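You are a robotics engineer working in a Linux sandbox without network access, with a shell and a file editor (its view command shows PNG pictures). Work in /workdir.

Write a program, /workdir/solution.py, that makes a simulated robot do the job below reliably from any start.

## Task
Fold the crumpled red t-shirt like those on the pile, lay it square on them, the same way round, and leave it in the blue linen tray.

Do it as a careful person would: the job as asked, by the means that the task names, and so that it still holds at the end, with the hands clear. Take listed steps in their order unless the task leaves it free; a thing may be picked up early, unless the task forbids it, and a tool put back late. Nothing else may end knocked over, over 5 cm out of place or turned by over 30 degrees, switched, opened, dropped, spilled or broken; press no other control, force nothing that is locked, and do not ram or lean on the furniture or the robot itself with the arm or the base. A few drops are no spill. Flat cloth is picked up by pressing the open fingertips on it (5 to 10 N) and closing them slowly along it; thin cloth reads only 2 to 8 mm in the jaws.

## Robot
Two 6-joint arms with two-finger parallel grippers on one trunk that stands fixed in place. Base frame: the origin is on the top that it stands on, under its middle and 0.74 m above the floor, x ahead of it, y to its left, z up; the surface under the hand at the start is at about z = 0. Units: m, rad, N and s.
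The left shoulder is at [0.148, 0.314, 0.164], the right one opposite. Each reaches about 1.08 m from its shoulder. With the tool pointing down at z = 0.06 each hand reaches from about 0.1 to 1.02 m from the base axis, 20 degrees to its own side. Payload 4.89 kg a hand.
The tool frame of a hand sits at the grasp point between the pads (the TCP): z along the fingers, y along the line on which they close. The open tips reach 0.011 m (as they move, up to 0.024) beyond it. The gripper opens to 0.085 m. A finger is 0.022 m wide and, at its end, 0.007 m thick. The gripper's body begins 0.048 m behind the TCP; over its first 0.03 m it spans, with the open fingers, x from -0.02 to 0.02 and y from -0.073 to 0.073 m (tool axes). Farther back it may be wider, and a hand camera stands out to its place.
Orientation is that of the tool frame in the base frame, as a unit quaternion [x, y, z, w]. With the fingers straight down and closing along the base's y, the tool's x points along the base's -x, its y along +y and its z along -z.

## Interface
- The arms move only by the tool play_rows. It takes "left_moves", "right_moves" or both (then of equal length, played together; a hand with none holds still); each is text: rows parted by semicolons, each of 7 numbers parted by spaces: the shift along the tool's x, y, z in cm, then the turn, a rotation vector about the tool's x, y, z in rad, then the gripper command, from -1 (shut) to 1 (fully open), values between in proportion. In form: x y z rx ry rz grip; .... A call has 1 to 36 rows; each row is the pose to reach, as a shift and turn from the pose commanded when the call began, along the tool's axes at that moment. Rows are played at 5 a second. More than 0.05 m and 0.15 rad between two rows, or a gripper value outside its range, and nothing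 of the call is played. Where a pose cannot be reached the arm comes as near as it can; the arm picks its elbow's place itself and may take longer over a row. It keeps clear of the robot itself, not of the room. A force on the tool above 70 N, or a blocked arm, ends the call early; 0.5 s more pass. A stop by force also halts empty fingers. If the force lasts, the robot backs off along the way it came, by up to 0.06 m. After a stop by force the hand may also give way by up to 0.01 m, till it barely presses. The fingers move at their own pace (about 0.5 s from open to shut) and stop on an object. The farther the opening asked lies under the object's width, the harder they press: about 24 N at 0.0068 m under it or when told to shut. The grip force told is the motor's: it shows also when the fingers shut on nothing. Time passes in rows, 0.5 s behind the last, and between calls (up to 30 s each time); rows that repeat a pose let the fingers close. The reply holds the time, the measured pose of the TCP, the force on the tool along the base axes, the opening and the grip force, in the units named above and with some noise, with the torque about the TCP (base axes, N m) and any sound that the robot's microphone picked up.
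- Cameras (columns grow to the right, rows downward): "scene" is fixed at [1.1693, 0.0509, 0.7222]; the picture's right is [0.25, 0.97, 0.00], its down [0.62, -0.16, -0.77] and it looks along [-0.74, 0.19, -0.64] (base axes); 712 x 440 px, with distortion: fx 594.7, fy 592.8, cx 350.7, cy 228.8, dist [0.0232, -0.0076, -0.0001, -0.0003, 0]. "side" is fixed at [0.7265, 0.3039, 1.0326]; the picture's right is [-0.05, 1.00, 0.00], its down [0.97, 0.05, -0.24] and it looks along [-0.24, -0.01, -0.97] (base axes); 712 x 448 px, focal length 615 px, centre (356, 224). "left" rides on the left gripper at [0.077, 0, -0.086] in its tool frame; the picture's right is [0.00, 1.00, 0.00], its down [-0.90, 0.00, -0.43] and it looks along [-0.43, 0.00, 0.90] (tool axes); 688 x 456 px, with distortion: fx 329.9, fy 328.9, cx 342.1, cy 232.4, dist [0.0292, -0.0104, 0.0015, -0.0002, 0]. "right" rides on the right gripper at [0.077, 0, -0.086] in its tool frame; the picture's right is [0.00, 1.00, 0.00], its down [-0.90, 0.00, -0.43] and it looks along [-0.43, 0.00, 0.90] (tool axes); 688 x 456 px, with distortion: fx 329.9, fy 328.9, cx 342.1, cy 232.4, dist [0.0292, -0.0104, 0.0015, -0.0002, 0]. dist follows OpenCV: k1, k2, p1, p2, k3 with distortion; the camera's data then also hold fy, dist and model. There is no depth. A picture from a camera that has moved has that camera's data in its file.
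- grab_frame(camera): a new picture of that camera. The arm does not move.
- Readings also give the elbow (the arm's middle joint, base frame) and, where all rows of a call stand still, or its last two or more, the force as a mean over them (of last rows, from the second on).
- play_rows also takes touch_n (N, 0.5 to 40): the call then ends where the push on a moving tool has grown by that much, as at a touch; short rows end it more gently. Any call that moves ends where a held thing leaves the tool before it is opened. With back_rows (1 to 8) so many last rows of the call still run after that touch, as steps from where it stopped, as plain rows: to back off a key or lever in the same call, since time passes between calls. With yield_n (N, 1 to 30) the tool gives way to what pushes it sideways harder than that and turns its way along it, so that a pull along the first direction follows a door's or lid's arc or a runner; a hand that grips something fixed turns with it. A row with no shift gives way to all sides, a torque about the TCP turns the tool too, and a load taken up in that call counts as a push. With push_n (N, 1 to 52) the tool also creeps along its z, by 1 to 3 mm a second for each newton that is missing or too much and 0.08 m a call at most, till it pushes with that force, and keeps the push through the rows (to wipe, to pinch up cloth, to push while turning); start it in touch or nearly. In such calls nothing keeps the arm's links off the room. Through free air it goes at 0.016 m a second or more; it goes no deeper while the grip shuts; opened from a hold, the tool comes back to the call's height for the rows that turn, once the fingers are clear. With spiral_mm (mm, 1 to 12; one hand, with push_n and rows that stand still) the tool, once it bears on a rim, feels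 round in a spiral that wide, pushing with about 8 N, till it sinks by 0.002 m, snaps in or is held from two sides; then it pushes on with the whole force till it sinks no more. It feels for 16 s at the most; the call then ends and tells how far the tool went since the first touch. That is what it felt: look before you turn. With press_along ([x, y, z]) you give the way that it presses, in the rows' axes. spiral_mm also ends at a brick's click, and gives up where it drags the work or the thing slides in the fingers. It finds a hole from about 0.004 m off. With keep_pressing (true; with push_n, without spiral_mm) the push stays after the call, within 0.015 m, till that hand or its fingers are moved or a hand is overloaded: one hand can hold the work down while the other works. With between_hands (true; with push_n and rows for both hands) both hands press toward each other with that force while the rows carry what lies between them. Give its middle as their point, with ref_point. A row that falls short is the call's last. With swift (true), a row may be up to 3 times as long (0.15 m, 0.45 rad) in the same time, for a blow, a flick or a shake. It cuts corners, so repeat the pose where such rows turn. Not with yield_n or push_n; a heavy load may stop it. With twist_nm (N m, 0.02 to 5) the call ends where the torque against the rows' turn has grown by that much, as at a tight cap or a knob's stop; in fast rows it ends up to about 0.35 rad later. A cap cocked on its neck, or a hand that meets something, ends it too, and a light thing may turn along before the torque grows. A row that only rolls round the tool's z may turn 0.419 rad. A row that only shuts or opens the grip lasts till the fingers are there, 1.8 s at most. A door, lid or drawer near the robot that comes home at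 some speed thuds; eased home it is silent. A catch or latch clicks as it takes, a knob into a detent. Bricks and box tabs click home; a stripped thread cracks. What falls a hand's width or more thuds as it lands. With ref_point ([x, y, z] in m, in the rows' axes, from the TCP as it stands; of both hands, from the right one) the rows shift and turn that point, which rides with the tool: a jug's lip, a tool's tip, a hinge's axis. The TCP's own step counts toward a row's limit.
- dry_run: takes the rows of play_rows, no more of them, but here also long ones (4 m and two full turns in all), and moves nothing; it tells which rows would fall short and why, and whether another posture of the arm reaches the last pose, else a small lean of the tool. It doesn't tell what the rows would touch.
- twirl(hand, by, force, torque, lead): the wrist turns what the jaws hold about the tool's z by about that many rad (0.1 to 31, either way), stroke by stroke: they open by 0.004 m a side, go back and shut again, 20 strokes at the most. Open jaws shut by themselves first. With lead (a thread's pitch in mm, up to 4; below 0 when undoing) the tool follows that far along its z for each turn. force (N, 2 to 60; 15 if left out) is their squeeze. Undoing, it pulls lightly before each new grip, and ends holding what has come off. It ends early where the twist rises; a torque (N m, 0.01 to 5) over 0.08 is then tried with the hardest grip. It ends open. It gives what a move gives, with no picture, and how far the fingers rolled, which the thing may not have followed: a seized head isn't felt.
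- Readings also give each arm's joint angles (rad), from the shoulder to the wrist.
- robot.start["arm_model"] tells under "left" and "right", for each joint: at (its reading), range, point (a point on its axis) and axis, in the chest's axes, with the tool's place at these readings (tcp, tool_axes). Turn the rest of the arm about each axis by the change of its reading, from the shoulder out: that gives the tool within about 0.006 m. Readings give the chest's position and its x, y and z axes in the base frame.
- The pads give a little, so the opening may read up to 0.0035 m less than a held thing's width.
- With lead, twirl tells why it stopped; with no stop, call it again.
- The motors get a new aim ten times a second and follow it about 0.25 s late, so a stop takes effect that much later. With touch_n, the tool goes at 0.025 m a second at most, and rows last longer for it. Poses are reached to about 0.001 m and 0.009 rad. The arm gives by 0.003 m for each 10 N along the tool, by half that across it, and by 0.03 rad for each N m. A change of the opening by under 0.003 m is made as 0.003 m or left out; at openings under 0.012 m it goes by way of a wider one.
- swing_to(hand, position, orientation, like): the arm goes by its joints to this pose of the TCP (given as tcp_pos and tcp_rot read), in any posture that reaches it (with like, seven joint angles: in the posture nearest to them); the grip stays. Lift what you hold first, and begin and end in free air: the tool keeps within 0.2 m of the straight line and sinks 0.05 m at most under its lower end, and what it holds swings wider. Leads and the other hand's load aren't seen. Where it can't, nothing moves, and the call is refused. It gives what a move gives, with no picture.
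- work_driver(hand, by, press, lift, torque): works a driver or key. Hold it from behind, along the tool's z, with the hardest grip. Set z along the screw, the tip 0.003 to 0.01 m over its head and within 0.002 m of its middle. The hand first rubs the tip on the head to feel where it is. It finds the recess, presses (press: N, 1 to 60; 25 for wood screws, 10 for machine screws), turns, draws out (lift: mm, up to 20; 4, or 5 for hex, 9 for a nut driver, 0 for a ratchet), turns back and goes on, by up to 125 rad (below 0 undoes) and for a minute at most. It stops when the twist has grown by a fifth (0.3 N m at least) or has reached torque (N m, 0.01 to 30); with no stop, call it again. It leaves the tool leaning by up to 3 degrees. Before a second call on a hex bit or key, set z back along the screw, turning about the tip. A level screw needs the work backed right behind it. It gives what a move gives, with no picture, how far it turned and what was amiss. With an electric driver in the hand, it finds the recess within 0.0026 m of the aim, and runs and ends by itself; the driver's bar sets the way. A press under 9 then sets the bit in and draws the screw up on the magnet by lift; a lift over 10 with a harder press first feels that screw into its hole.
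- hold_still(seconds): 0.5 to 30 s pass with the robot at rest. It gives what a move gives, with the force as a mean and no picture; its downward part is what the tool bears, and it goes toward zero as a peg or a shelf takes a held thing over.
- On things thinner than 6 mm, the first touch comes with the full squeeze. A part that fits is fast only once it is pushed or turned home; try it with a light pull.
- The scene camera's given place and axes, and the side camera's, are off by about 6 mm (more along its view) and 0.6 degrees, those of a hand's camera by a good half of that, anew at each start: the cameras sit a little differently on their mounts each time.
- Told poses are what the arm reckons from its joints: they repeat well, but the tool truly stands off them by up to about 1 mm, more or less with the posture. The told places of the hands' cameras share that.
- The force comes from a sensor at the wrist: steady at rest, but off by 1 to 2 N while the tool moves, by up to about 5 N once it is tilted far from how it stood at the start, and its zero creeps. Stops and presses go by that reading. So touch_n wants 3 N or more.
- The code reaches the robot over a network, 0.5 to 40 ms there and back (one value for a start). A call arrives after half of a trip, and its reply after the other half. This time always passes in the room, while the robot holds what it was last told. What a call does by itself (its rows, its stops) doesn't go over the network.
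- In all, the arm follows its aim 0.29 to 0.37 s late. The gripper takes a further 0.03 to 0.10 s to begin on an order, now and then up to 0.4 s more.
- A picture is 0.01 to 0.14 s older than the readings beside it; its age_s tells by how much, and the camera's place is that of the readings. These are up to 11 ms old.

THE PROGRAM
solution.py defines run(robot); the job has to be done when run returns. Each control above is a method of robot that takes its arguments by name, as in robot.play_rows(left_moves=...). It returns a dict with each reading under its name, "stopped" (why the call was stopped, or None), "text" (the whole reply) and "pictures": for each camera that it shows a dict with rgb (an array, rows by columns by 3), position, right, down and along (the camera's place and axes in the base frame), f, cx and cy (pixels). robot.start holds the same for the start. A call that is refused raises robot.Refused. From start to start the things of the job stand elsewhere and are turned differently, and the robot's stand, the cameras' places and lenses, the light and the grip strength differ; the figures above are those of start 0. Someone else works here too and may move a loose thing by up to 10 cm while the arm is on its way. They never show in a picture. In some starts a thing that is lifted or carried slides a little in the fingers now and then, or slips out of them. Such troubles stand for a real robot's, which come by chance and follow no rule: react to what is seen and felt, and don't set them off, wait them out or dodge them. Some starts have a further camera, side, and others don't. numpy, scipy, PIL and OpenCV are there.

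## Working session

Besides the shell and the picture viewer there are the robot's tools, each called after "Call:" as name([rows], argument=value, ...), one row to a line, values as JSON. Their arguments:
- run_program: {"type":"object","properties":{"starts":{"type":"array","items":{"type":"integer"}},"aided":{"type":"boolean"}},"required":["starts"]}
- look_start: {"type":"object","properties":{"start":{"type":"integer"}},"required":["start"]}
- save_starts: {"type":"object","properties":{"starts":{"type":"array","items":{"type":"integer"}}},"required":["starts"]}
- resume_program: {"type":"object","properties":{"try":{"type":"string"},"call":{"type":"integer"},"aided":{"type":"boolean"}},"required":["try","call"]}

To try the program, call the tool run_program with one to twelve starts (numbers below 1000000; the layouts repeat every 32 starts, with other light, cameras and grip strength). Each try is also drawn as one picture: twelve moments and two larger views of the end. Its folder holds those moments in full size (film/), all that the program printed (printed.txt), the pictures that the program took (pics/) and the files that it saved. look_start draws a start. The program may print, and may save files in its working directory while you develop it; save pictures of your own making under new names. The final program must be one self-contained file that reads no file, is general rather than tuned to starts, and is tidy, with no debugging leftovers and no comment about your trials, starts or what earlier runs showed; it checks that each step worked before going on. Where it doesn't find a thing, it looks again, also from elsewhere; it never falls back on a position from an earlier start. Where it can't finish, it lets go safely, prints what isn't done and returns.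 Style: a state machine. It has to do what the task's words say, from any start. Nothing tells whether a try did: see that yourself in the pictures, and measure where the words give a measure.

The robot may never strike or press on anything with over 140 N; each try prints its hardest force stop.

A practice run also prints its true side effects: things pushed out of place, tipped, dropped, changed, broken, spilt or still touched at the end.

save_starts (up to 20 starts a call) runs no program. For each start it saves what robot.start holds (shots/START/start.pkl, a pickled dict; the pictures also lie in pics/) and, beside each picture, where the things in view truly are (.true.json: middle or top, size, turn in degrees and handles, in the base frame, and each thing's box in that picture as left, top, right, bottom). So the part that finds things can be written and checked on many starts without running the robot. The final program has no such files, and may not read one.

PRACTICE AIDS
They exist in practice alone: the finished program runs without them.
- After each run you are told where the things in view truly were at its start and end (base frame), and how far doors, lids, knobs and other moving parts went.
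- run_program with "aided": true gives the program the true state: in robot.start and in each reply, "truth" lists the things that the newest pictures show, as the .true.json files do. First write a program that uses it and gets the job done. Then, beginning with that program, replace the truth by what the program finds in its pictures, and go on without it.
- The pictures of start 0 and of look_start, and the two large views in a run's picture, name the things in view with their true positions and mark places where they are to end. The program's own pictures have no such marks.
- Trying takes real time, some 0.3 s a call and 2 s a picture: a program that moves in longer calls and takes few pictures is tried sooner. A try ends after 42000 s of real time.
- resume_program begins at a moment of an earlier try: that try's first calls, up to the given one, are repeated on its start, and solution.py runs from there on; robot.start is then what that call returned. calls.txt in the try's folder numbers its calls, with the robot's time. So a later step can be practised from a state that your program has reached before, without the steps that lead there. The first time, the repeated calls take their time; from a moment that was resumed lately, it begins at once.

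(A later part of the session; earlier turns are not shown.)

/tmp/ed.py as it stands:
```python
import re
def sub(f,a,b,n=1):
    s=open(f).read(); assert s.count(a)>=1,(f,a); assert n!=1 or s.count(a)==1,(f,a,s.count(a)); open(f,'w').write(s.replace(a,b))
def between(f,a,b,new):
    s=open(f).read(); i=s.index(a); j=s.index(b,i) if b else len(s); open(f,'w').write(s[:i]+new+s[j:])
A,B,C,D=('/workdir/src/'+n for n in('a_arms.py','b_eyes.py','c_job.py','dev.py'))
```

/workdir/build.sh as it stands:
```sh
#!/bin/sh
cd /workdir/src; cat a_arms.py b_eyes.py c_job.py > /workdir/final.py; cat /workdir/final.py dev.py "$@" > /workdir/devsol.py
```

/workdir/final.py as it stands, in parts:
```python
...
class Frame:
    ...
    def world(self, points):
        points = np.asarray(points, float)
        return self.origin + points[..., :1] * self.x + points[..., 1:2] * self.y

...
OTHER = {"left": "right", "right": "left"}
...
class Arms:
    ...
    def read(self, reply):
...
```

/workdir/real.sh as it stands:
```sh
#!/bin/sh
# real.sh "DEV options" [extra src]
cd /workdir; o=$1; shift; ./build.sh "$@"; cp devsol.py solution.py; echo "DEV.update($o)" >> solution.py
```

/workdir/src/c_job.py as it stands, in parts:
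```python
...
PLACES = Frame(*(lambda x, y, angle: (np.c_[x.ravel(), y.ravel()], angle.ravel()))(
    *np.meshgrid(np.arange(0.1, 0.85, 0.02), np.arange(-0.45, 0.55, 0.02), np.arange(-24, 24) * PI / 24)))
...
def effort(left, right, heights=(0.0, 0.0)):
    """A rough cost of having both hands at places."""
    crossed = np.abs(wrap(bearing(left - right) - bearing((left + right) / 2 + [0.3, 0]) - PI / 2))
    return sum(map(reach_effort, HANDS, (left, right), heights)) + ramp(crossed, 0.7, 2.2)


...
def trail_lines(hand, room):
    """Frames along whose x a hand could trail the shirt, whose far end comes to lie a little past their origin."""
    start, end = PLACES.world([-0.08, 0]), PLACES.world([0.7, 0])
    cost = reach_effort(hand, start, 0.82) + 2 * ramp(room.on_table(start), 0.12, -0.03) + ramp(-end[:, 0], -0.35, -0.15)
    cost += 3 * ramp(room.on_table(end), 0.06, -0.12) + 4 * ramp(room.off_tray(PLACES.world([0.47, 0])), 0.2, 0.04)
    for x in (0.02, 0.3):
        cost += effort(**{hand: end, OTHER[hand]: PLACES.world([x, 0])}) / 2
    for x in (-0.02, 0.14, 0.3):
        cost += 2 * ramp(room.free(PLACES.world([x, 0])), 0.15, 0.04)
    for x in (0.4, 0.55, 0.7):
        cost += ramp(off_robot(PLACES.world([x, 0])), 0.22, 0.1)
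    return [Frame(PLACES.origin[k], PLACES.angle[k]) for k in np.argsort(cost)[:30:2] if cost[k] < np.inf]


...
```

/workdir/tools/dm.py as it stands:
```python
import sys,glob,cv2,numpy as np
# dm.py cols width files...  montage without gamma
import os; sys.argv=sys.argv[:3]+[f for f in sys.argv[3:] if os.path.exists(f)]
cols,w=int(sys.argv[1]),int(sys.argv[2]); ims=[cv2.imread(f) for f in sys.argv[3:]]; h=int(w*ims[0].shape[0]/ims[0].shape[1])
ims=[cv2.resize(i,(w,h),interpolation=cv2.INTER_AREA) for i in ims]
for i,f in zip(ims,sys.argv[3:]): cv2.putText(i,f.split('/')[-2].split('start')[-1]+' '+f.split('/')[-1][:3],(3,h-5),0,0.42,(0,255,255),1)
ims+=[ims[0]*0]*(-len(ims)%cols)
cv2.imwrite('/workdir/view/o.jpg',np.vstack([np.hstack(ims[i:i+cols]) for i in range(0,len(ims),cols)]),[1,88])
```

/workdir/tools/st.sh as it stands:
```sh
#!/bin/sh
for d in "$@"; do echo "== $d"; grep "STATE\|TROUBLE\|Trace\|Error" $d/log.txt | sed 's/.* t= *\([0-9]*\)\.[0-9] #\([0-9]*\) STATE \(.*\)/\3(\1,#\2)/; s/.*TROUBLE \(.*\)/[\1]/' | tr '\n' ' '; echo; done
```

```bash
cd /workdir; python3 - <<'E'
exec(open('/tmp/ed.py').read())
sub(C,"cost += effort(**{hand: end, OTHER[hand]: PLACES.world([x, 0])}) / 2","cost += 2 * effort(**{hand: end, OTHER[hand]: PLACES.world([x, 0])})")
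E
./build.sh; export OMP_NUM_THREADS=1 OPENBLAS_NUM_THREADS=1; time (python3 /tmp/tr.py 4 9 23 10 15 > /tmp/a & python3 /tmp/tr.py 28 29 6 16 > /tmp/b; wait); cat /tmp/a /tmp/b
```

```text
4 left [[0.28, -0.15], [0.63, 0.46]]  2 2 3 2
4 right [[0.14, 0.15], [0.84, 0.15]]  10 9 8 6
9 left [[0.26, -0.11], [0.69, 0.45]]  3 2 3 2
9 right [[0.14, 0.15], [0.84, 0.15]]  10 9 8 6
23 left [[0.28, -0.15], [0.63, 0.46]]  3 2 3 2
23 right [[0.14, 0.15], [0.84, 0.15]]  10 9 8 6
10 left [[0.24, -0.13], [0.85, 0.22]]  4 3 4 3
10 right [[0.3, 0.09], [0.65, -0.52]]  2 3 2 2
15 left [[0.28, -0.15], [0.84, 0.28]]  3 3 4 3
15 right [[0.3, 0.09], [0.73, -0.47]]  3 3 2 2
28 left [[0.26, -0.11], [0.69, 0.45]]  3 2 3 2
28 right [[0.14, 0.15], [0.84, 0.15]]  10 9 8 6
29 left [[0.24, -0.13], [0.67, 0.43]]  3 2 3 3
29 right [[0.14, 0.15], [0.84, 0.15]]  10 9 8 6
6 left [[0.28, -0.17], [0.84, 0.26]]  3 3 4 3
6 right [[0.3, 0.09], [0.65, -0.52]]  3 3 2 2
16 left [[0.3, -0.17], [0.79, 0.32]]  3 3 3 2
16 right [[0.3, 0.09], [0.73, -0.47]]  3 3 2 2
real	0m27.171s
user	0m46.502s
sys	0m1.148s
```

```bash
cd /workdir; python3 - <<'E'
exec(open('/tmp/ed.py').read())
sub(C,"cost += 2 * effort(**{hand: end, OTHER[hand]: PLACES.world([x, 0])})","cost += effort(**{hand: end, OTHER[hand]: PLACES.world([x, 0])}) ** 2 / 2")
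E
./build.sh; export OMP_NUM_THREADS=1 OPENBLAS_NUM_THREADS=1; time (python3 /tmp/tr.py 4 9 23 10 15 > /tmp/a & python3 /tmp/tr.py 28 29 6 16 > /tmp/b; wait); cat /tmp/a /tmp/b; grep -h -A1 "STATE trail" runs/015*/log.txt | grep play | cut -c1-150
```

```text
4 left [[0.22, -0.13], [0.83, 0.22]]  4 3 4 3
4 right [[0.16, 0.15], [0.86, 0.15]]  11 10 8 6
9 left [[0.26, -0.11], [0.69, 0.45]]  3 2 3 2
9 right [[0.14, 0.15], [0.84, 0.15]]  10 9 8 6
23 left [[0.24, -0.13], [0.8, 0.3]]  4 4 4 4
23 right [[0.14, 0.15], [0.84, 0.15]]  10 9 8 6
10 left [[0.24, -0.13], [0.85, 0.22]]  4 3 4 3
10 right [[0.32, 0.05], [0.75, -0.51]]  3 3 2 2
15 left [[0.28, -0.15], [0.84, 0.28]]  3 3 4 3
15 right [[0.32, 0.05], [0.81, -0.44]]  3 3 3 2
28 left [[0.26, -0.11], [0.69, 0.45]]  3 2 3 2
28 right [[0.14, 0.15], [0.84, 0.15]]  10 9 8 6
29 left [[0.24, -0.13], [0.67, 0.43]]  3 2 3 3
29 right [[0.14, 0.17], [0.84, 0.17]]  11 10 8 5
6 left [[0.22, -0.13], [0.83, 0.22]]  4 3 4 3
6 right [[0.32, 0.05], [0.75, -0.51]]  3 3 3 2
16 left [[0.24, -0.13], [0.8, 0.3]]  4 3 4 3
16 right [[0.3, 0.09], [0.73, -0.47]]  3 3 2 2
  813s t= 31.9 #14   play  | [0.822, 0.225, 0.292] F[-0.6, 0.2, -0.4] g0.0039 | [0.4, -0.42, 0.446] F[0.3, 0.5, 0.1] g0.0853
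  643s t= 26.8 #14   play  | [0.795, 0.277, 0.294] F[0.2, -0.1, 0.1] g0.0064 | [0.4, -0.42, 0.446] F[-0.5, 0.3, 0.8] g0.0852
 1675s t= 47.5 #27   play  | [0.399, 0.419, 0.444] F[0.3, 0.2, 0.7] g0.0852 | [0.746, -0.525, 0.292] F[-0.8, 0.4, -0.6] g0.0036
 1050s t= 33.9 #14   play  | [0.83, 0.28, 0.292] F[-0.1, 0.7, -0.5] g0.0036 | [0.4, -0.42, 0.447] F[0.6, -0.1, -0.9] g0.0851
 2148s t= 57.2 #27   play  | [0.398, 0.42, 0.446] F[-0.5, 0.1, 0.4] g0.0832 | [0.725, -0.466, 0.292] F[0.0, -0.5, -1.0] g0.0036
  848s t= 32.3 #14   play  | [0.816, 0.296, 0.291] F[-0.6, -0.2, -0.4] g0.0036 | [0.4, -0.42, 0.446] F[0.0, -0.7, 0.5] g0.0852
 2545s t= 70.4 #31   play  | [0.4, 0.421, 0.446] F[-0.3, 0.1, -0.1] g0.0852 | [0.724, -0.465, 0.29] F[-0.1, 0.3, 0.3] g0.004
real	0m25.121s
user	0m43.397s
sys	0m1.130s
```

```bash
cd /workdir; python3 tools/dm.py 6 320 $(for s in 38 42 47 48; do ls runs/015_start$s/d*.jpg | grep "spread\|fold_\|drape" | head -6; done)
```

```text
(no output)
```

View /workdir/view/o.jpg

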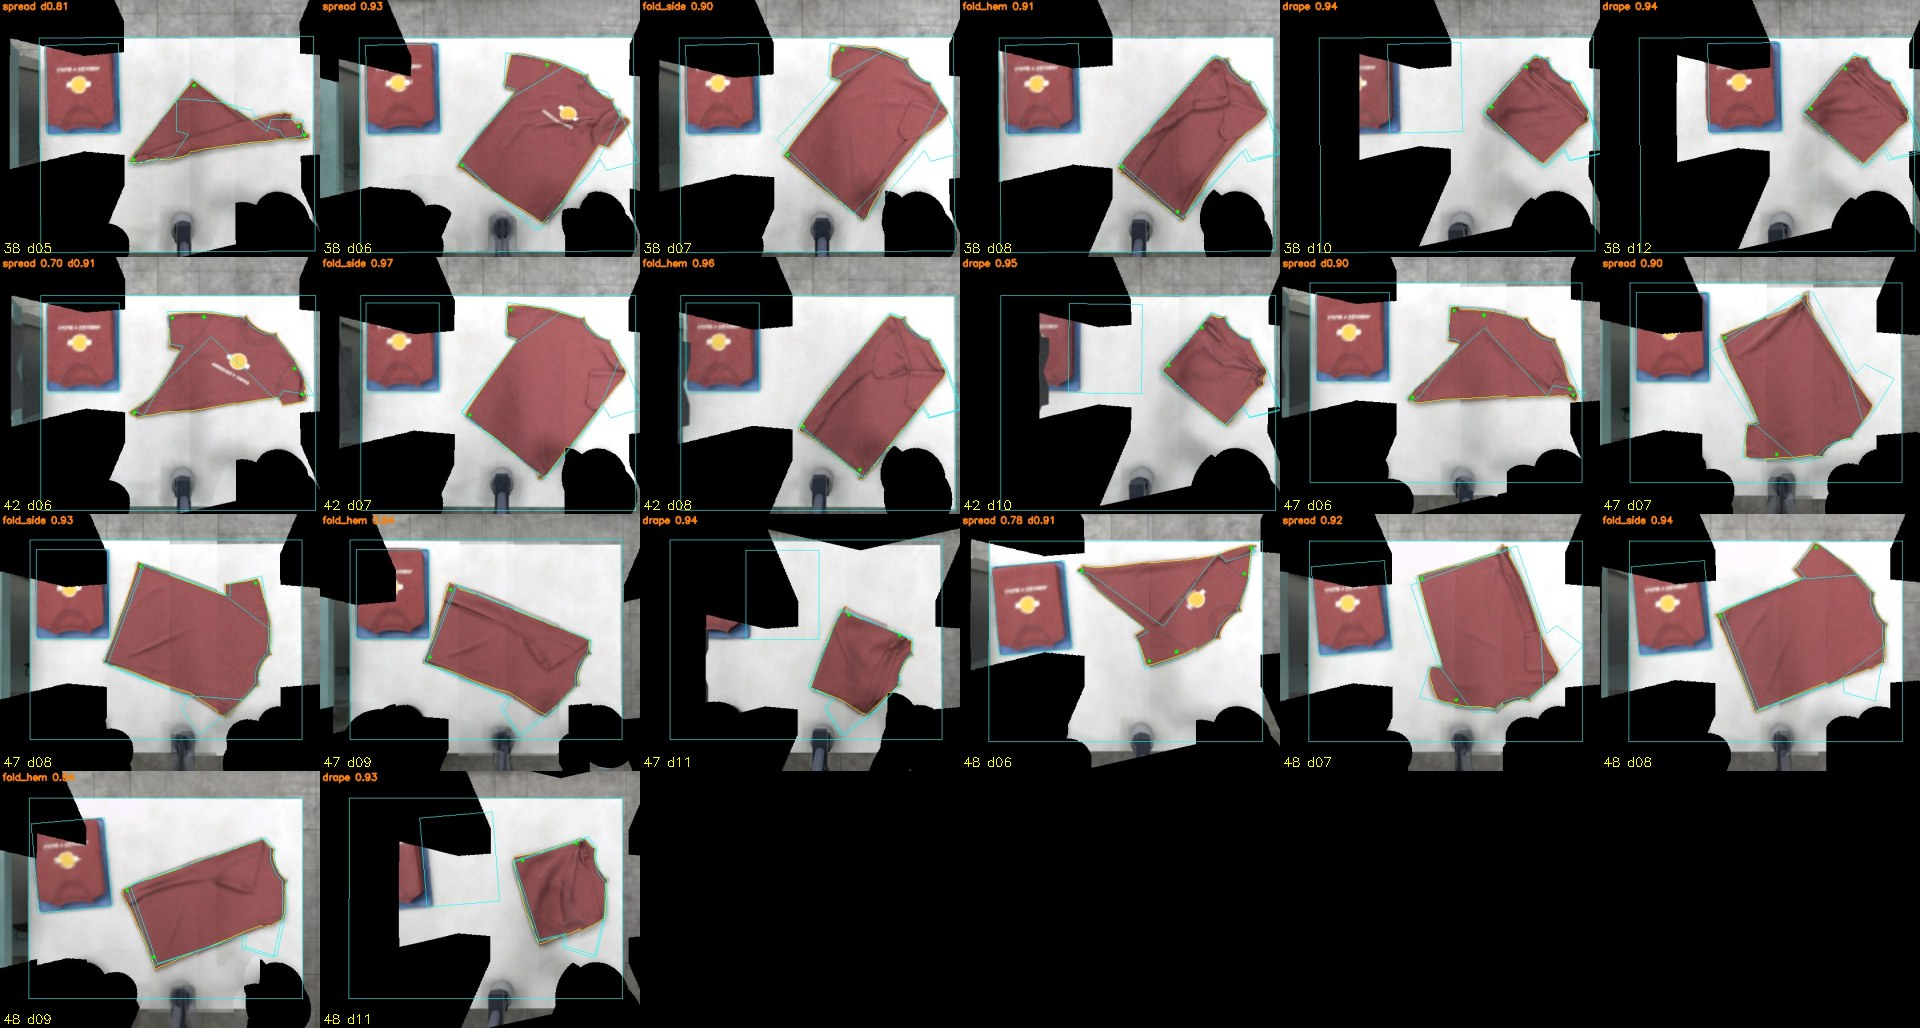

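```bash
cd /workdir; ./real.sh "max_miss=8,states=80,film=1,raw=1"; echo "TIME_ALLOWED=11000" >> solution.py; python3 -c "import solution"
```

```text
(no output)
```

Call:
run_program(starts=[41,50,51,56], aided=false)

```text
start 41: the program ran to its end; ended at 401 s after 223 calls; force stops 0; side effects: none; picture: runs/016_start41/film.png
truly, at the start (base frame, m): blue linen tray inside top [0.569, 0.344, 0.004], turned 46.0 degrees; red staff t-shirt middle [0.268, 0.051, 0.039], its own corners (two of the hem, then the upper outer ends) [[0.323, -0.07, 0.002], [0.286, 0.004, 0.002], [0.326, 0.088, 0.001], [0.235, -0.09, 0.001]], the middle of its top edge [0.192, 0.145, 0.002], 14% lying open; folded staff t-shirt middle [0.567, 0.341, 0.033], turned 47.0 degrees; burger press plunger middle [0.714, 0.658, 0.302], slid to -0.0 (shut 0.0, open 0.085); folded staff t-shirt middle [0.565, 0.348, 0.013], turned 45.0 degrees; blue linen tray middle [0.569, 0.344, 0.005], turned 46.0 degrees; salad spinner lid middle [0.538, 0.884, 0.255], turned to -0.0 degrees (shut 0.0, open 105.0)
truly, at the end (base frame, m): blue linen tray inside top [0.569, 0.334, 0.004], turned 34.0 degrees; red staff t-shirt middle [0.601, 0.32, 0.054], its own corners (two of the hem, then the upper outer ends) [[0.488, 0.364, 0.053], [0.585, 0.48, 0.052], [0.532, 0.243, 0.044], [0.465, 0.396, 0.051]], the middle of its top edge [0.603, 0.536, 0.047], 29% lying open; burger press plunger middle [0.714, 0.658, 0.302], slid to -0.0 (shut 0.0, open 0.085)
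truly, parts that move: burger press plunger slides from 0 (shut) to 85 (open) mm: -0 at the start, -0 to -0 on the way, -0 at the end; salad spinner lid turns from 0 (shut) to 105 (open) degrees: -0 at the start, -0 to -0 on the way, -0 at the end; salad spinner basket turns from 0 (shut) to 360 (open) degrees: -0 at the start, -0 to -0 on the way, -0 at the end; salad spinner crank turns from 0 (shut) to 360 (open) degrees: -0 at the start, -0 to -0 on the way, -0 at the end

start 50: the program ran to its end; ended at 251 s after 124 calls; force stops 0; side effects: none; picture: runs/016_start50/film.png
truly, at the start (base frame, m): blue linen tray inside top [0.564, 0.537, 0.004], turned 90.0 degrees; red staff t-shirt middle [0.618, 0.13, 0.039], its own corners (two of the hem, then the upper outer ends) [[0.729, 0.057, 0.002], [0.658, 0.1, 0.002], [0.647, 0.193, 0.001], [0.666, -0.007, 0.001]], the middle of its top edge [0.503, 0.168, 0.002], 14% lying open; folded staff t-shirt middle [0.566, 0.534, 0.033], turned 91.0 degrees; burger press plunger middle [0.44, 0.87, 0.302], slid to -0.0 (shut 0.0, open 0.085); folded staff t-shirt middle [0.557, 0.538, 0.013], turned 89.0 degrees; blue linen tray middle [0.564, 0.537, 0.005], turned 90.0 degrees; salad spinner basket middle [0.15, 0.905, 0.169], turned to -0.0 degrees (shut 0.0, open 360.0); salad spinner middle [0.141, 0.905, 0.187], turned 90.0 degrees
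truly, at the end (base frame, m): blue linen tray inside top [0.563, 0.535, 0.004], turned 90.0 degrees; red staff t-shirt middle [0.579, 0.532, 0.055], its own corners (two of the hem, then the upper outer ends) [[0.445, 0.438, 0.049], [0.455, 0.616, 0.051], [0.528, 0.485, 0.053], [0.528, 0.575, 0.049]], the middle of its top edge [0.387, 0.537, 0.045], 30% lying open
truly, parts that move: burger press plunger slides from 0 (shut) to 85 (open) mm: -0 at the start, -0 to -0 on the way, -0 at the end; salad spinner basket turns from 0 (shut) to 360 (open) degrees: -0 at the start, -0 to -0 on the way, -0 at the end; towel drawer slides from 0 (shut) to 352 (open) mm: 0 at the start, 0 to 0 on the way, 0 at the end

start 51: the program ran to its end; ended at 258 s after 114 calls; force stops 0; side effects: none; picture: runs/016_start51/film.png
truly, at the start (base frame, m): blue linen tray inside top [0.577, 0.433, 0.004], turned 90.0 degrees; red staff t-shirt middle [0.637, -0.035, 0.039], its own corners (two of the hem, then the upper outer ends) [[0.73, -0.129, 0.002], [0.67, -0.072, 0.002], [0.678, 0.021, 0.001], [0.655, -0.179, 0.001]], the middle of its top edge [0.532, 0.027, 0.002], 14% lying open; burger press plunger middle [0.44, 0.77, 0.302], slid to -0.0 (shut 0.0, open 0.085); folded staff t-shirt middle [0.579, 0.429, 0.033], turned 90.0 degrees; folded staff t-shirt middle [0.57, 0.433, 0.013], turned 89.0 degrees; blue linen tray middle [0.577, 0.433, 0.005], turned 90.0 degrees
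truly, at the end (base frame, m): blue linen tray inside top [0.577, 0.433, 0.004], turned 90.0 degrees; red staff t-shirt middle [0.341, -0.191, 0.01], its own corners (two of the hem, then the upper outer ends) [[0.266, 0.18, 0.005], [0.66, -0.026, 0.002], [0.491, -0.527, 0.019], [0.068, -0.07, 0.001]], the middle of its top edge [0.324, -0.277, 0.002], 65% lying open; burger press plunger middle [0.44, 0.77, 0.302], slid to -0.0 (shut 0.0, open 0.085)
truly, parts that move: burger press plunger slides from 0 (shut) to 85 (open) mm: -0 at the start, -0 to -0 on the way, -0 at the end

start 56: the program ran to its end; ended at 267 s after 134 calls; force stops 0; side effects: none; picture: runs/016_start56/film.png
truly, at the start (base frame, m): blue linen tray inside top [0.626, 0.385, 0.004], turned 86.0 degrees; red staff t-shirt middle [0.668, -0.021, 0.039], its own corners (two of the hem, then the upper outer ends) [[0.783, -0.087, 0.002], [0.71, -0.048, 0.002], [0.693, 0.044, 0.001], [0.724, -0.155, 0.001]], the middle of its top edge [0.551, 0.011, 0.002], 14% lying open; folded staff t-shirt middle [0.628, 0.381, 0.033], turned 87.0 degrees; folded staff t-shirt middle [0.62, 0.39, 0.013], turned 85.0 degrees; blue linen tray middle [0.626, 0.385, 0.005], turned 86.0 degrees; burger press plunger middle [0.49, 0.72, 0.302], slid to -0.0 (shut 0.0, open 0.085)
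truly, at the end (base frame, m): blue linen tray inside top [0.619, 0.38, 0.004], turned 87.0 degrees; red staff t-shirt middle [0.648, 0.366, 0.058], its own corners (two of the hem, then the upper outer ends) [[0.537, 0.282, 0.057], [0.546, 0.449, 0.057], [0.577, 0.324, 0.053], [0.604, 0.401, 0.052]], the middle of its top edge [0.508, 0.365, 0.046], 29% lying open; burger press plunger middle [0.49, 0.72, 0.302], slid to -0.0 (shut 0.0, open 0.085); salad spinner lid middle [0.205, 0.755, 0.255], turned to -0.0 degrees (shut 0.0, open 105.0)
truly, parts that move: burger press plunger slides from 0 (shut) to 85 (open) mm: -0 at the start, -0 to -0 on the way, -0 at the end; salad spinner lid turns from 0 (shut) to 105 (open) degrees: -0 at the start, -0 to -0 on the way, -0 at the end; fork drawer slides from 0 (shut) to 352 (open) mm: 0 at the start, 0 to 0 on the way, 0 at the end; towel drawer slides from 0 (shut) to 352 (open) mm: 0 at the start, 0 to 0 on the way, 0 at the end
```

```bash
cd /workdir; sh tools/st.sh runs/016*; grep -h "flaws\|left_beh" runs/016*/log.txt; python3 tools/pk.py runs/016_start41 runs/016_start50 runs/016_start56
```

```text
== runs/016_start41
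survey(0,#0) make_room(4,#5) assess(20,#14) pull_out(23,#17) trail(39,#25) take_far_end(45,#27) lay_open(62,#38) assess(70,#43) spread(74,#46) draw_flat(92,#51) fold_hem(101,#56) measure(124,#68) fetch_tray(130,#74) drape(160,#90) [drape: the arms cannot make the move] recover(160,#90) make_room(166,#91) assess(193,#107) pull_out(197,#113) trail(212,#124) take_far_end(218,#126) trail(234,#137) take_far_end(240,#139) lay_open(259,#150) assess(267,#155) spread(271,#158) draw_flat(289,#163) fold_hem(298,#168) measure(320,#180) fetch_tray(325,#186) drape(358,#202) check(384,#213) finish(386,#215) 
== runs/016_start50
survey(0,#0) pull_out(4,#5) trail(17,#13) take_far_end(25,#15) trail(47,#26) take_far_end(53,#28) lay_open(69,#39) assess(77,#44) spread(80,#47) draw_flat(101,#52) assess(109,#57) spread(112,#60) draw_flat(132,#65) assess(139,#70) fold_side(141,#73) fold_hem(157,#79) measure(178,#91) fetch_tray(181,#94) drape(204,#103) check(232,#114) finish(235,#116) 
== runs/016_start51
survey(0,#0) pull_out(4,#5) trail(26,#13) take_far_end(34,#15) lay_open(57,#26) assess(65,#31) spread(68,#34) draw_flat(90,#39) assess(99,#44) spread(102,#47) draw_flat(126,#52) assess(135,#57) spread(139,#60) pull_out(139,#60) trail(150,#65) take_far_end(158,#67) trail(179,#82) take_far_end(185,#84) lay_open(213,#95) assess(222,#100) spread(226,#103) draw_flat(247,#108) assess(255,#113) finish(255,#113) 
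== runs/016_start56
survey(0,#0) pull_out(4,#5) trail(22,#13) take_far_end(30,#15) trail(49,#26) take_far_end(56,#28) trail(73,#39) take_far_end(79,#41) lay_open(96,#52) assess(104,#57) spread(107,#60) draw_flat(133,#65) assess(142,#70) spread(145,#73) draw_flat(161,#78) assess(170,#83) fold_side(173,#86) fold_hem(190,#92) measure(205,#101) fetch_tray(208,#104) drape(224,#113) check(247,#124) finish(251,#126) 
 8411s t=371.5 #208   left_behind False scoop 0.036 0.45 0.027 truth None
 8878s t=386.9 #215   flaws {'sticking out': 1.19, 'off the middle': 3.61, 'too far along': 0.15}
 5684s t=220.4 #109   left_behind False scoop 0.036 0.45 0.027 truth None
 6292s t=235.9 #116   flaws {'sticking out': 0.66, 'off the middle': 0.79, 'too far along': 0.49}
 6400s t=235.3 #119   left_behind False scoop 0.036 0.45 0.027 truth None
 7049s t=251.8 #126   flaws {'sticking out': 0.75, 'off the middle': 0.81, 'too far along': 0.03}
```

View /workdir/view/o.jpg

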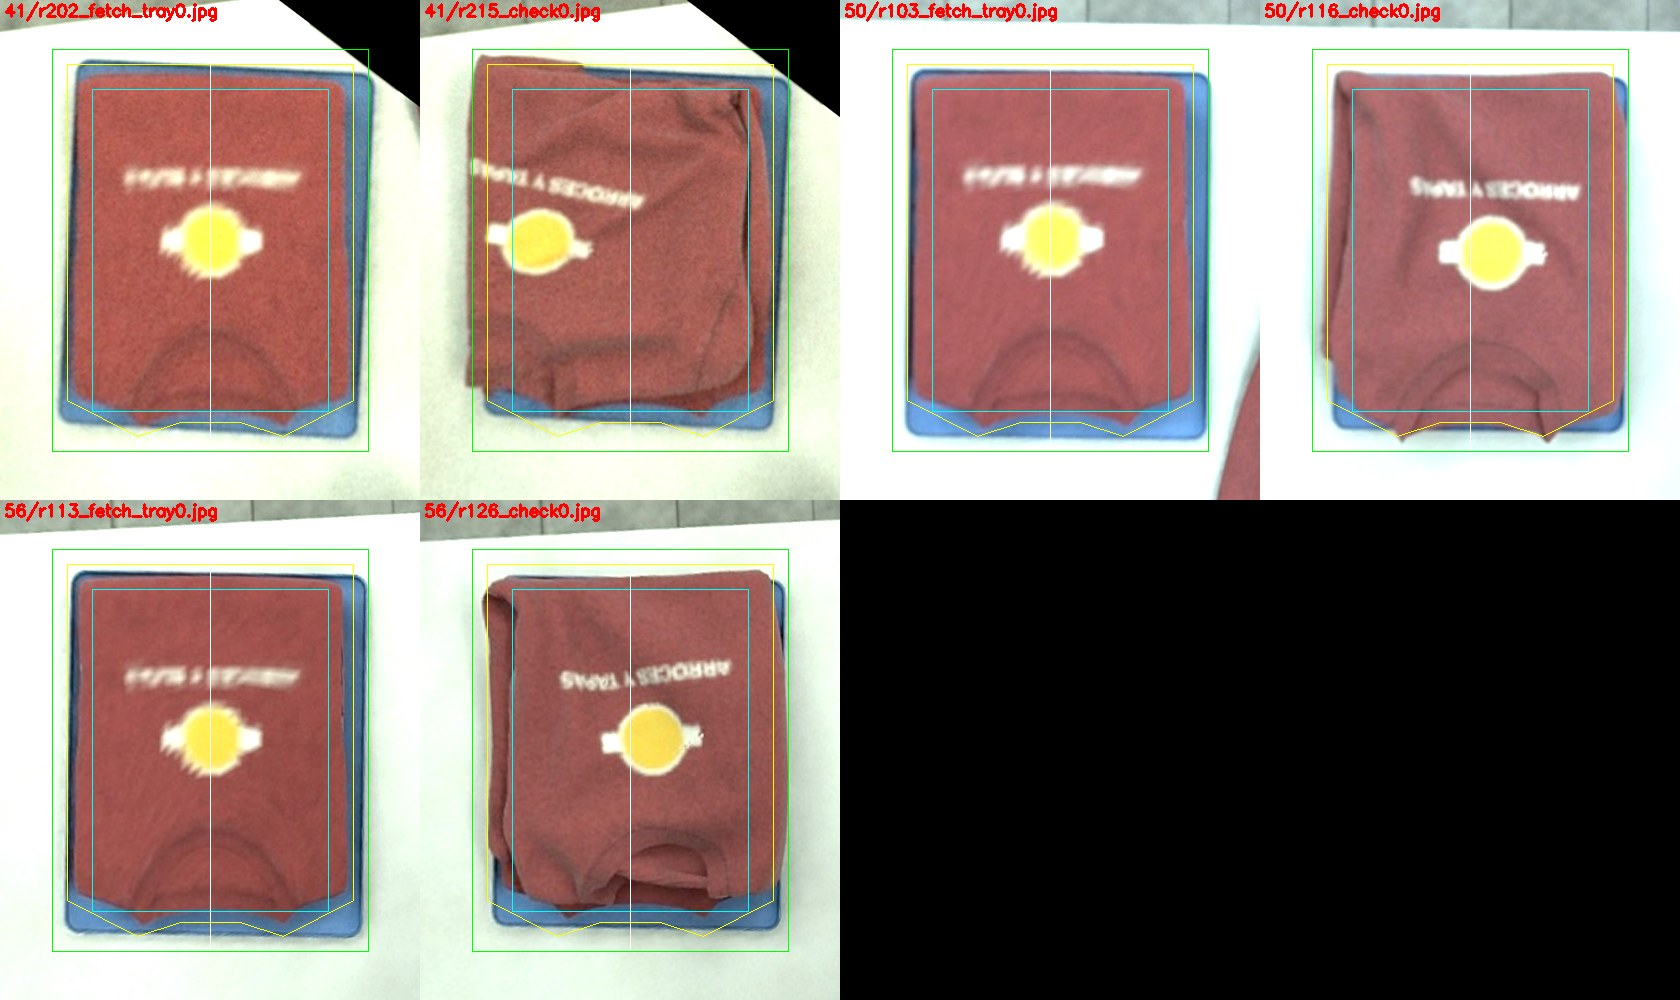

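```bash
cd /workdir; python3 tools/dm.py 5 384 $(ls runs/016_start41/d*.jpg | tail -n +3) ; cp view/o.jpg view/a.jpg; python3 tools/dm.py 5 384 $(ls runs/016_start51/d*.jpg | tail -n +3) $(ls runs/016_start56/d*.jpg | grep "spread\|fold_\|drape") $(ls runs/016_start50/d*.jpg | grep "spread\|fold_\|drape"); grep -v "play " runs/016_start41/log.txt | cut -c1-200 | sed -n '/STATE spread/,$p' | head -150
```

```text
 1530s t= 74.7 #46 STATE spread
 1934s t= 92.8 #51 STATE draw_flat
 2207s t=101.2 #56 STATE fold_hem
 2232s t=104.0 #59   cloth area 0.204 hidden 0.0018 up False letters False at [0.296, -0.006]
 2244s t=106.8 #62   cloth area 0.207 hidden 0.0000 up False letters False at [0.292, -0.009]
 2244s t=106.8 #62   match (0.411,0.297,-119.5) iou 0.920
 2244s t=106.8 #62   edge from [0.06, 0.0] way (0, -1): 0.096
 2244s t=106.8 #62   edge from [0.18, 0.0] way (0, -1): 0.109
 2244s t=106.8 #62   edge from [0.3, 0.0] way (0, -1): 0.124
 2244s t=106.8 #62   edge from [0.42, 0.0] way (0, -1): 0.128
 2244s t=106.8 #62   edge from [0.54, 0.0] way (0, -1): 0.133
 2244s t=106.8 #62   edge from [0.55, 0.08] way (1, 0): 0.080
 2244s t=106.8 #62   edge from [0.55, 0.06] way (1, 0): 0.079
 2244s t=106.8 #62   edge from [0.55, -0.06] way (1, 0): 0.092
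 2244s t=106.8 #62   edge from [0.55, -0.08] way (1, 0): 0.086
 2244s t=106.8 #62   squared (0.444,0.287,-123.9) side -1
 2244s t=106.8 #62   edge from [0.07, 0.0] way (0, 1): 0.166
 2244s t=106.8 #62   edge from [0.12, -0.108] way (-1, 0): 0.089
 2244s t=106.8 #62   edge from [0.12, 0.141] way (-1, 0): 0.130
 2908s t=124.8 #68 STATE measure
 2934s t=128.3 #71   cloth area 0.123 hidden 0.0008 up False letters False at [0.212, -0.118]
 2945s t=130.3 #74   cloth area 0.121 hidden 0.0000 up False letters False at [0.213, -0.12]
 2945s t=130.3 #74   match (0.403,0.292,-120.3) iou 0.971
 2945s t=130.3 #74   edge from [0.35, 0.0] way (0, -1): 0.144
 2945s t=130.3 #74   edge from [0.41, 0.0] way (0, -1): 0.141
 2945s t=130.3 #74   edge from [0.47, 0.0] way (0, -1): 0.133
 2945s t=130.3 #74   edge from [0.53, 0.0] way (0, -1): 0.125
 2945s t=130.3 #74   edge from [0.59, 0.0] way (0, -1): 0.118
 2945s t=130.3 #74   edge from [0.55, 0.08] way (1, 0): 0.075
 2945s t=130.3 #74   edge from [0.55, 0.06] way (1, 0): 0.076
 2945s t=130.3 #74   edge from [0.55, -0.06] way (1, 0): 0.086
 2945s t=130.3 #74   edge from [0.55, -0.08] way (1, 0): 0.084
 2945s t=130.3 #74   squared (0.424,0.296,-122.7) side -1
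 2945s t=130.3 #74   edge from [0.45, -0.1] way (-1, 0): 0.151
 2945s t=130.3 #74   edge from [0.45, 0.1] way (-1, 0): 0.150
 2945s t=130.3 #74   edge from [0.512, 0.0] way (0, -1): 0.126
 2945s t=130.3 #74   edge from [0.341, 0.0] way (0, -1): 0.141
 2945s t=130.3 #74   edge from [0.345, 0.0] way (0, 1): 0.244
 2945s t=130.3 #74 STATE fetch_tray
 2955s t=132.9 #76   tray (0.322,0.590,315.5) seen 0.99
 2969s t=135.9 #78   tray (0.322,0.589,-44.5) seen 0.99
 3036s t=149.0 #83   tray (0.543,0.327,126.9) seen 0.98
 3042s t=150.2 #85   tray (0.542,0.328,127.0) seen 0.99
 3087s t=160.4 #90   tray (0.433,0.218,126.9) seen 0.99
 3087s t=160.4 #90   pile (0.438,0.213,308.7)
 3087s t=160.4 #90 STATE drape
 3090s t=160.4 #90 TROUBLE drape: the arms cannot make the move
 3090s t=160.4 #90 STATE recover
 3116s t=166.4 #91 STATE make_room
 3124s t=168.0 #93   tray (0.434,0.217,126.8) seen 0.99
 3130s t=169.2 #95   tray (0.434,0.218,126.8) seen 0.99
 3183s t=179.7 #100   tray (0.566,0.333,126.1) seen 0.99
 3189s t=180.9 #102   tray (0.566,0.333,126.1) seen 0.99
 3251s t=193.0 #107   tray (0.335,0.598,125.0) seen 0.99
 3251s t=193.0 #107 STATE assess
 3262s t=195.3 #110   cloth area 0.115 hidden 0.0022 up False letters False at [0.218, -0.115]
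 3273s t=197.4 #113   cloth area 0.120 hidden 0.0000 up False letters False at [0.213, -0.121]
 3273s t=197.4 #113 STATE pull_out
 3284s t=199.3 #116   cloth area 0.117 hidden 0.0020 up False letters False at [0.219, -0.115]
 3296s t=201.3 #119   cloth area 0.121 hidden 0.0000 up False letters False at [0.213, -0.121]
 3777s t=212.1 #124 STATE trail
 4122s t=218.7 #126 STATE take_far_end
 4237s t=220.8 #129   cloth area 0.014 hidden 0.0024 up False letters False at [0.57, 0.247]
 4980s t=234.2 #137 STATE trail
 5257s t=240.9 #139 STATE take_far_end
 5366s t=243.1 #142   cloth area 0.080 hidden 0.0000 up False letters False at [0.575, 0.202]
 6173s t=259.2 #150 STATE lay_open
 6609s t=267.5 #155 STATE assess
 6645s t=271.0 #158   cloth area 0.159 hidden 0.0003 up True letters True at [0.286, 0.006]
 6646s t=271.0 #158   doubled iou 0.854 pleats 0.038
 6646s t=271.0 #158   as_laid {('hem', 1): [0.433, 0.385], ('sleeve', 1): [0.464, -0.025], ('shoulder', 1): [0.4, -0.131], ('sleeve', -1): [0.024, -0.195], ('shoulder', -1): [-0.014, -0.17]}
 6646s t=271.0 #158 STATE spread
 7119s t=289.5 #163 STATE draw_flat
 7358s t=298.4 #168 STATE fold_hem
 7376s t=301.1 #171   cloth area 0.207 hidden 0.0024 up False letters False at [0.327, -0.029]
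 7384s t=302.9 #174   cloth area 0.214 hidden 0.0004 up False letters False at [0.317, -0.037]
 7385s t=302.9 #174   match (0.461,0.233,-126.1) iou 0.994
 7385s t=302.9 #174   edge from [0.06, 0.0] way (0, -1): 0.131
 7385s t=302.9 #174   edge from [0.18, 0.0] way (0, -1): 0.134
 7385s t=302.9 #174   edge from [0.3, 0.0] way (0, -1): 0.133
 7385s t=302.9 #174   edge from [0.42, 0.0] way (0, -1): 0.125
 7385s t=302.9 #174   edge from [0.54, 0.0] way (0, -1): 0.134
 7385s t=302.9 #174   edge from [0.55, 0.08] way (1, 0): 0.088
 7385s t=302.9 #174   edge from [0.55, 0.06] way (1, 0): 0.096
 7385s t=302.9 #174   edge from [0.55, -0.06] way (1, 0): 0.081
 7385s t=302.9 #174   edge from [0.55, -0.08] way (1, 0): 0.076
 7385s t=302.9 #174   squared (0.459,0.239,-125.9) side -1
 7385s t=302.9 #174   edge from [0.07, 0.0] way (0, 1): 0.253
 7385s t=302.9 #174   edge from [0.12, -0.108] way (-1, 0): 0.103
 7385s t=302.9 #174   edge from [0.12, 0.2] way (-1, 0): 0.128
 7941s t=320.7 #180 STATE measure
 7979s t=323.2 #183   cloth area 0.107 hidden 0.0022 up False letters False at [0.214, -0.158]
 7990s t=325.4 #186   cloth area 0.109 hidden 0.0003 up False letters False at [0.212, -0.166]
 7990s t=325.4 #186   match (0.437,0.227,-124.4) iou 1.033
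 7990s t=325.4 #186   edge from [0.35, 0.0] way (0, -1): 0.130
 7990s t=325.4 #186   edge from [0.41, 0.0] way (0, -1): 0.128
 7990s t=325.4 #186   edge from [0.47, 0.0] way (0, -1): 0.130
 7990s t=325.4 #186   edge from [0.53, 0.0] way (0, -1): 0.133
 7990s t=325.4 #186   edge from [0.59, 0.0] way (0, -1): 0.129
 7990s t=325.4 #186   edge from [0.55, 0.08] way (1, 0): 0.081
 7990s t=325.4 #186   edge from [0.55, 0.06] way (1, 0): 0.089
 7990s t=325.4 #186   edge from [0.55, -0.06] way (1, 0): 0.075
 7990s t=325.4 #186   edge from [0.55, -0.08] way (1, 0): 0.071
 7990s t=325.4 #186   squared (0.453,0.229,-126.1) side -1
 7990s t=325.4 #186   edge from [0.45, -0.1] way (-1, 0): 0.136
 7990s t=325.4 #186   edge from [0.45, 0.1] way (-1, 0): 0.156
 7990s t=325.4 #186   edge from [0.522, 0.0] way (0, -1): 0.133
 7990s t=325.4 #186   edge from [0.356, 0.0] way (0, -1): 0.130
 7990s t=325.4 #186   edge from [0.339, 0.0] way (0, 1): 0.220
 7990s t=325.4 #186 STATE fetch_tray
 8001s t=327.9 #188   tray (0.335,0.599,125.0) seen 0.99
 8026s t=333.8 #190   tray (0.335,0.599,125.1) seen 0.99
 8089s t=346.2 #195   tray (0.553,0.335,304.7) seen 0.99
 8095s t=347.4 #197   tray (0.554,0.335,124.6) seen 0.99
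 8146s t=358.0 #202   tray (0.409,0.199,124.5) seen 0.99
 8146s t=358.0 #202   pile (0.415,0.200,307.5)
 8146s t=358.0 #202 STATE drape
 8411s t=371.5 #208   left_behind False scoop 0.036 0.45 0.027 truth None
 8868s t=384.5 #213 STATE check
 8878s t=386.9 #215   tray (0.414,0.201,124.4) seen 0.99
 8878s t=386.9 #215   flaws {'sticking out': 1.19, 'off the middle': 3.61, 'too far along': 0.15}
 8878s t=386.9 #215 STATE finish
 8883s t=388.3 #217   tray (0.415,0.201,304.2) seen 0.99
 8997s t=399.0 #222   tray (0.571,0.333,303.5) seen 0.99
 9005s t=401.3 #223 END
```

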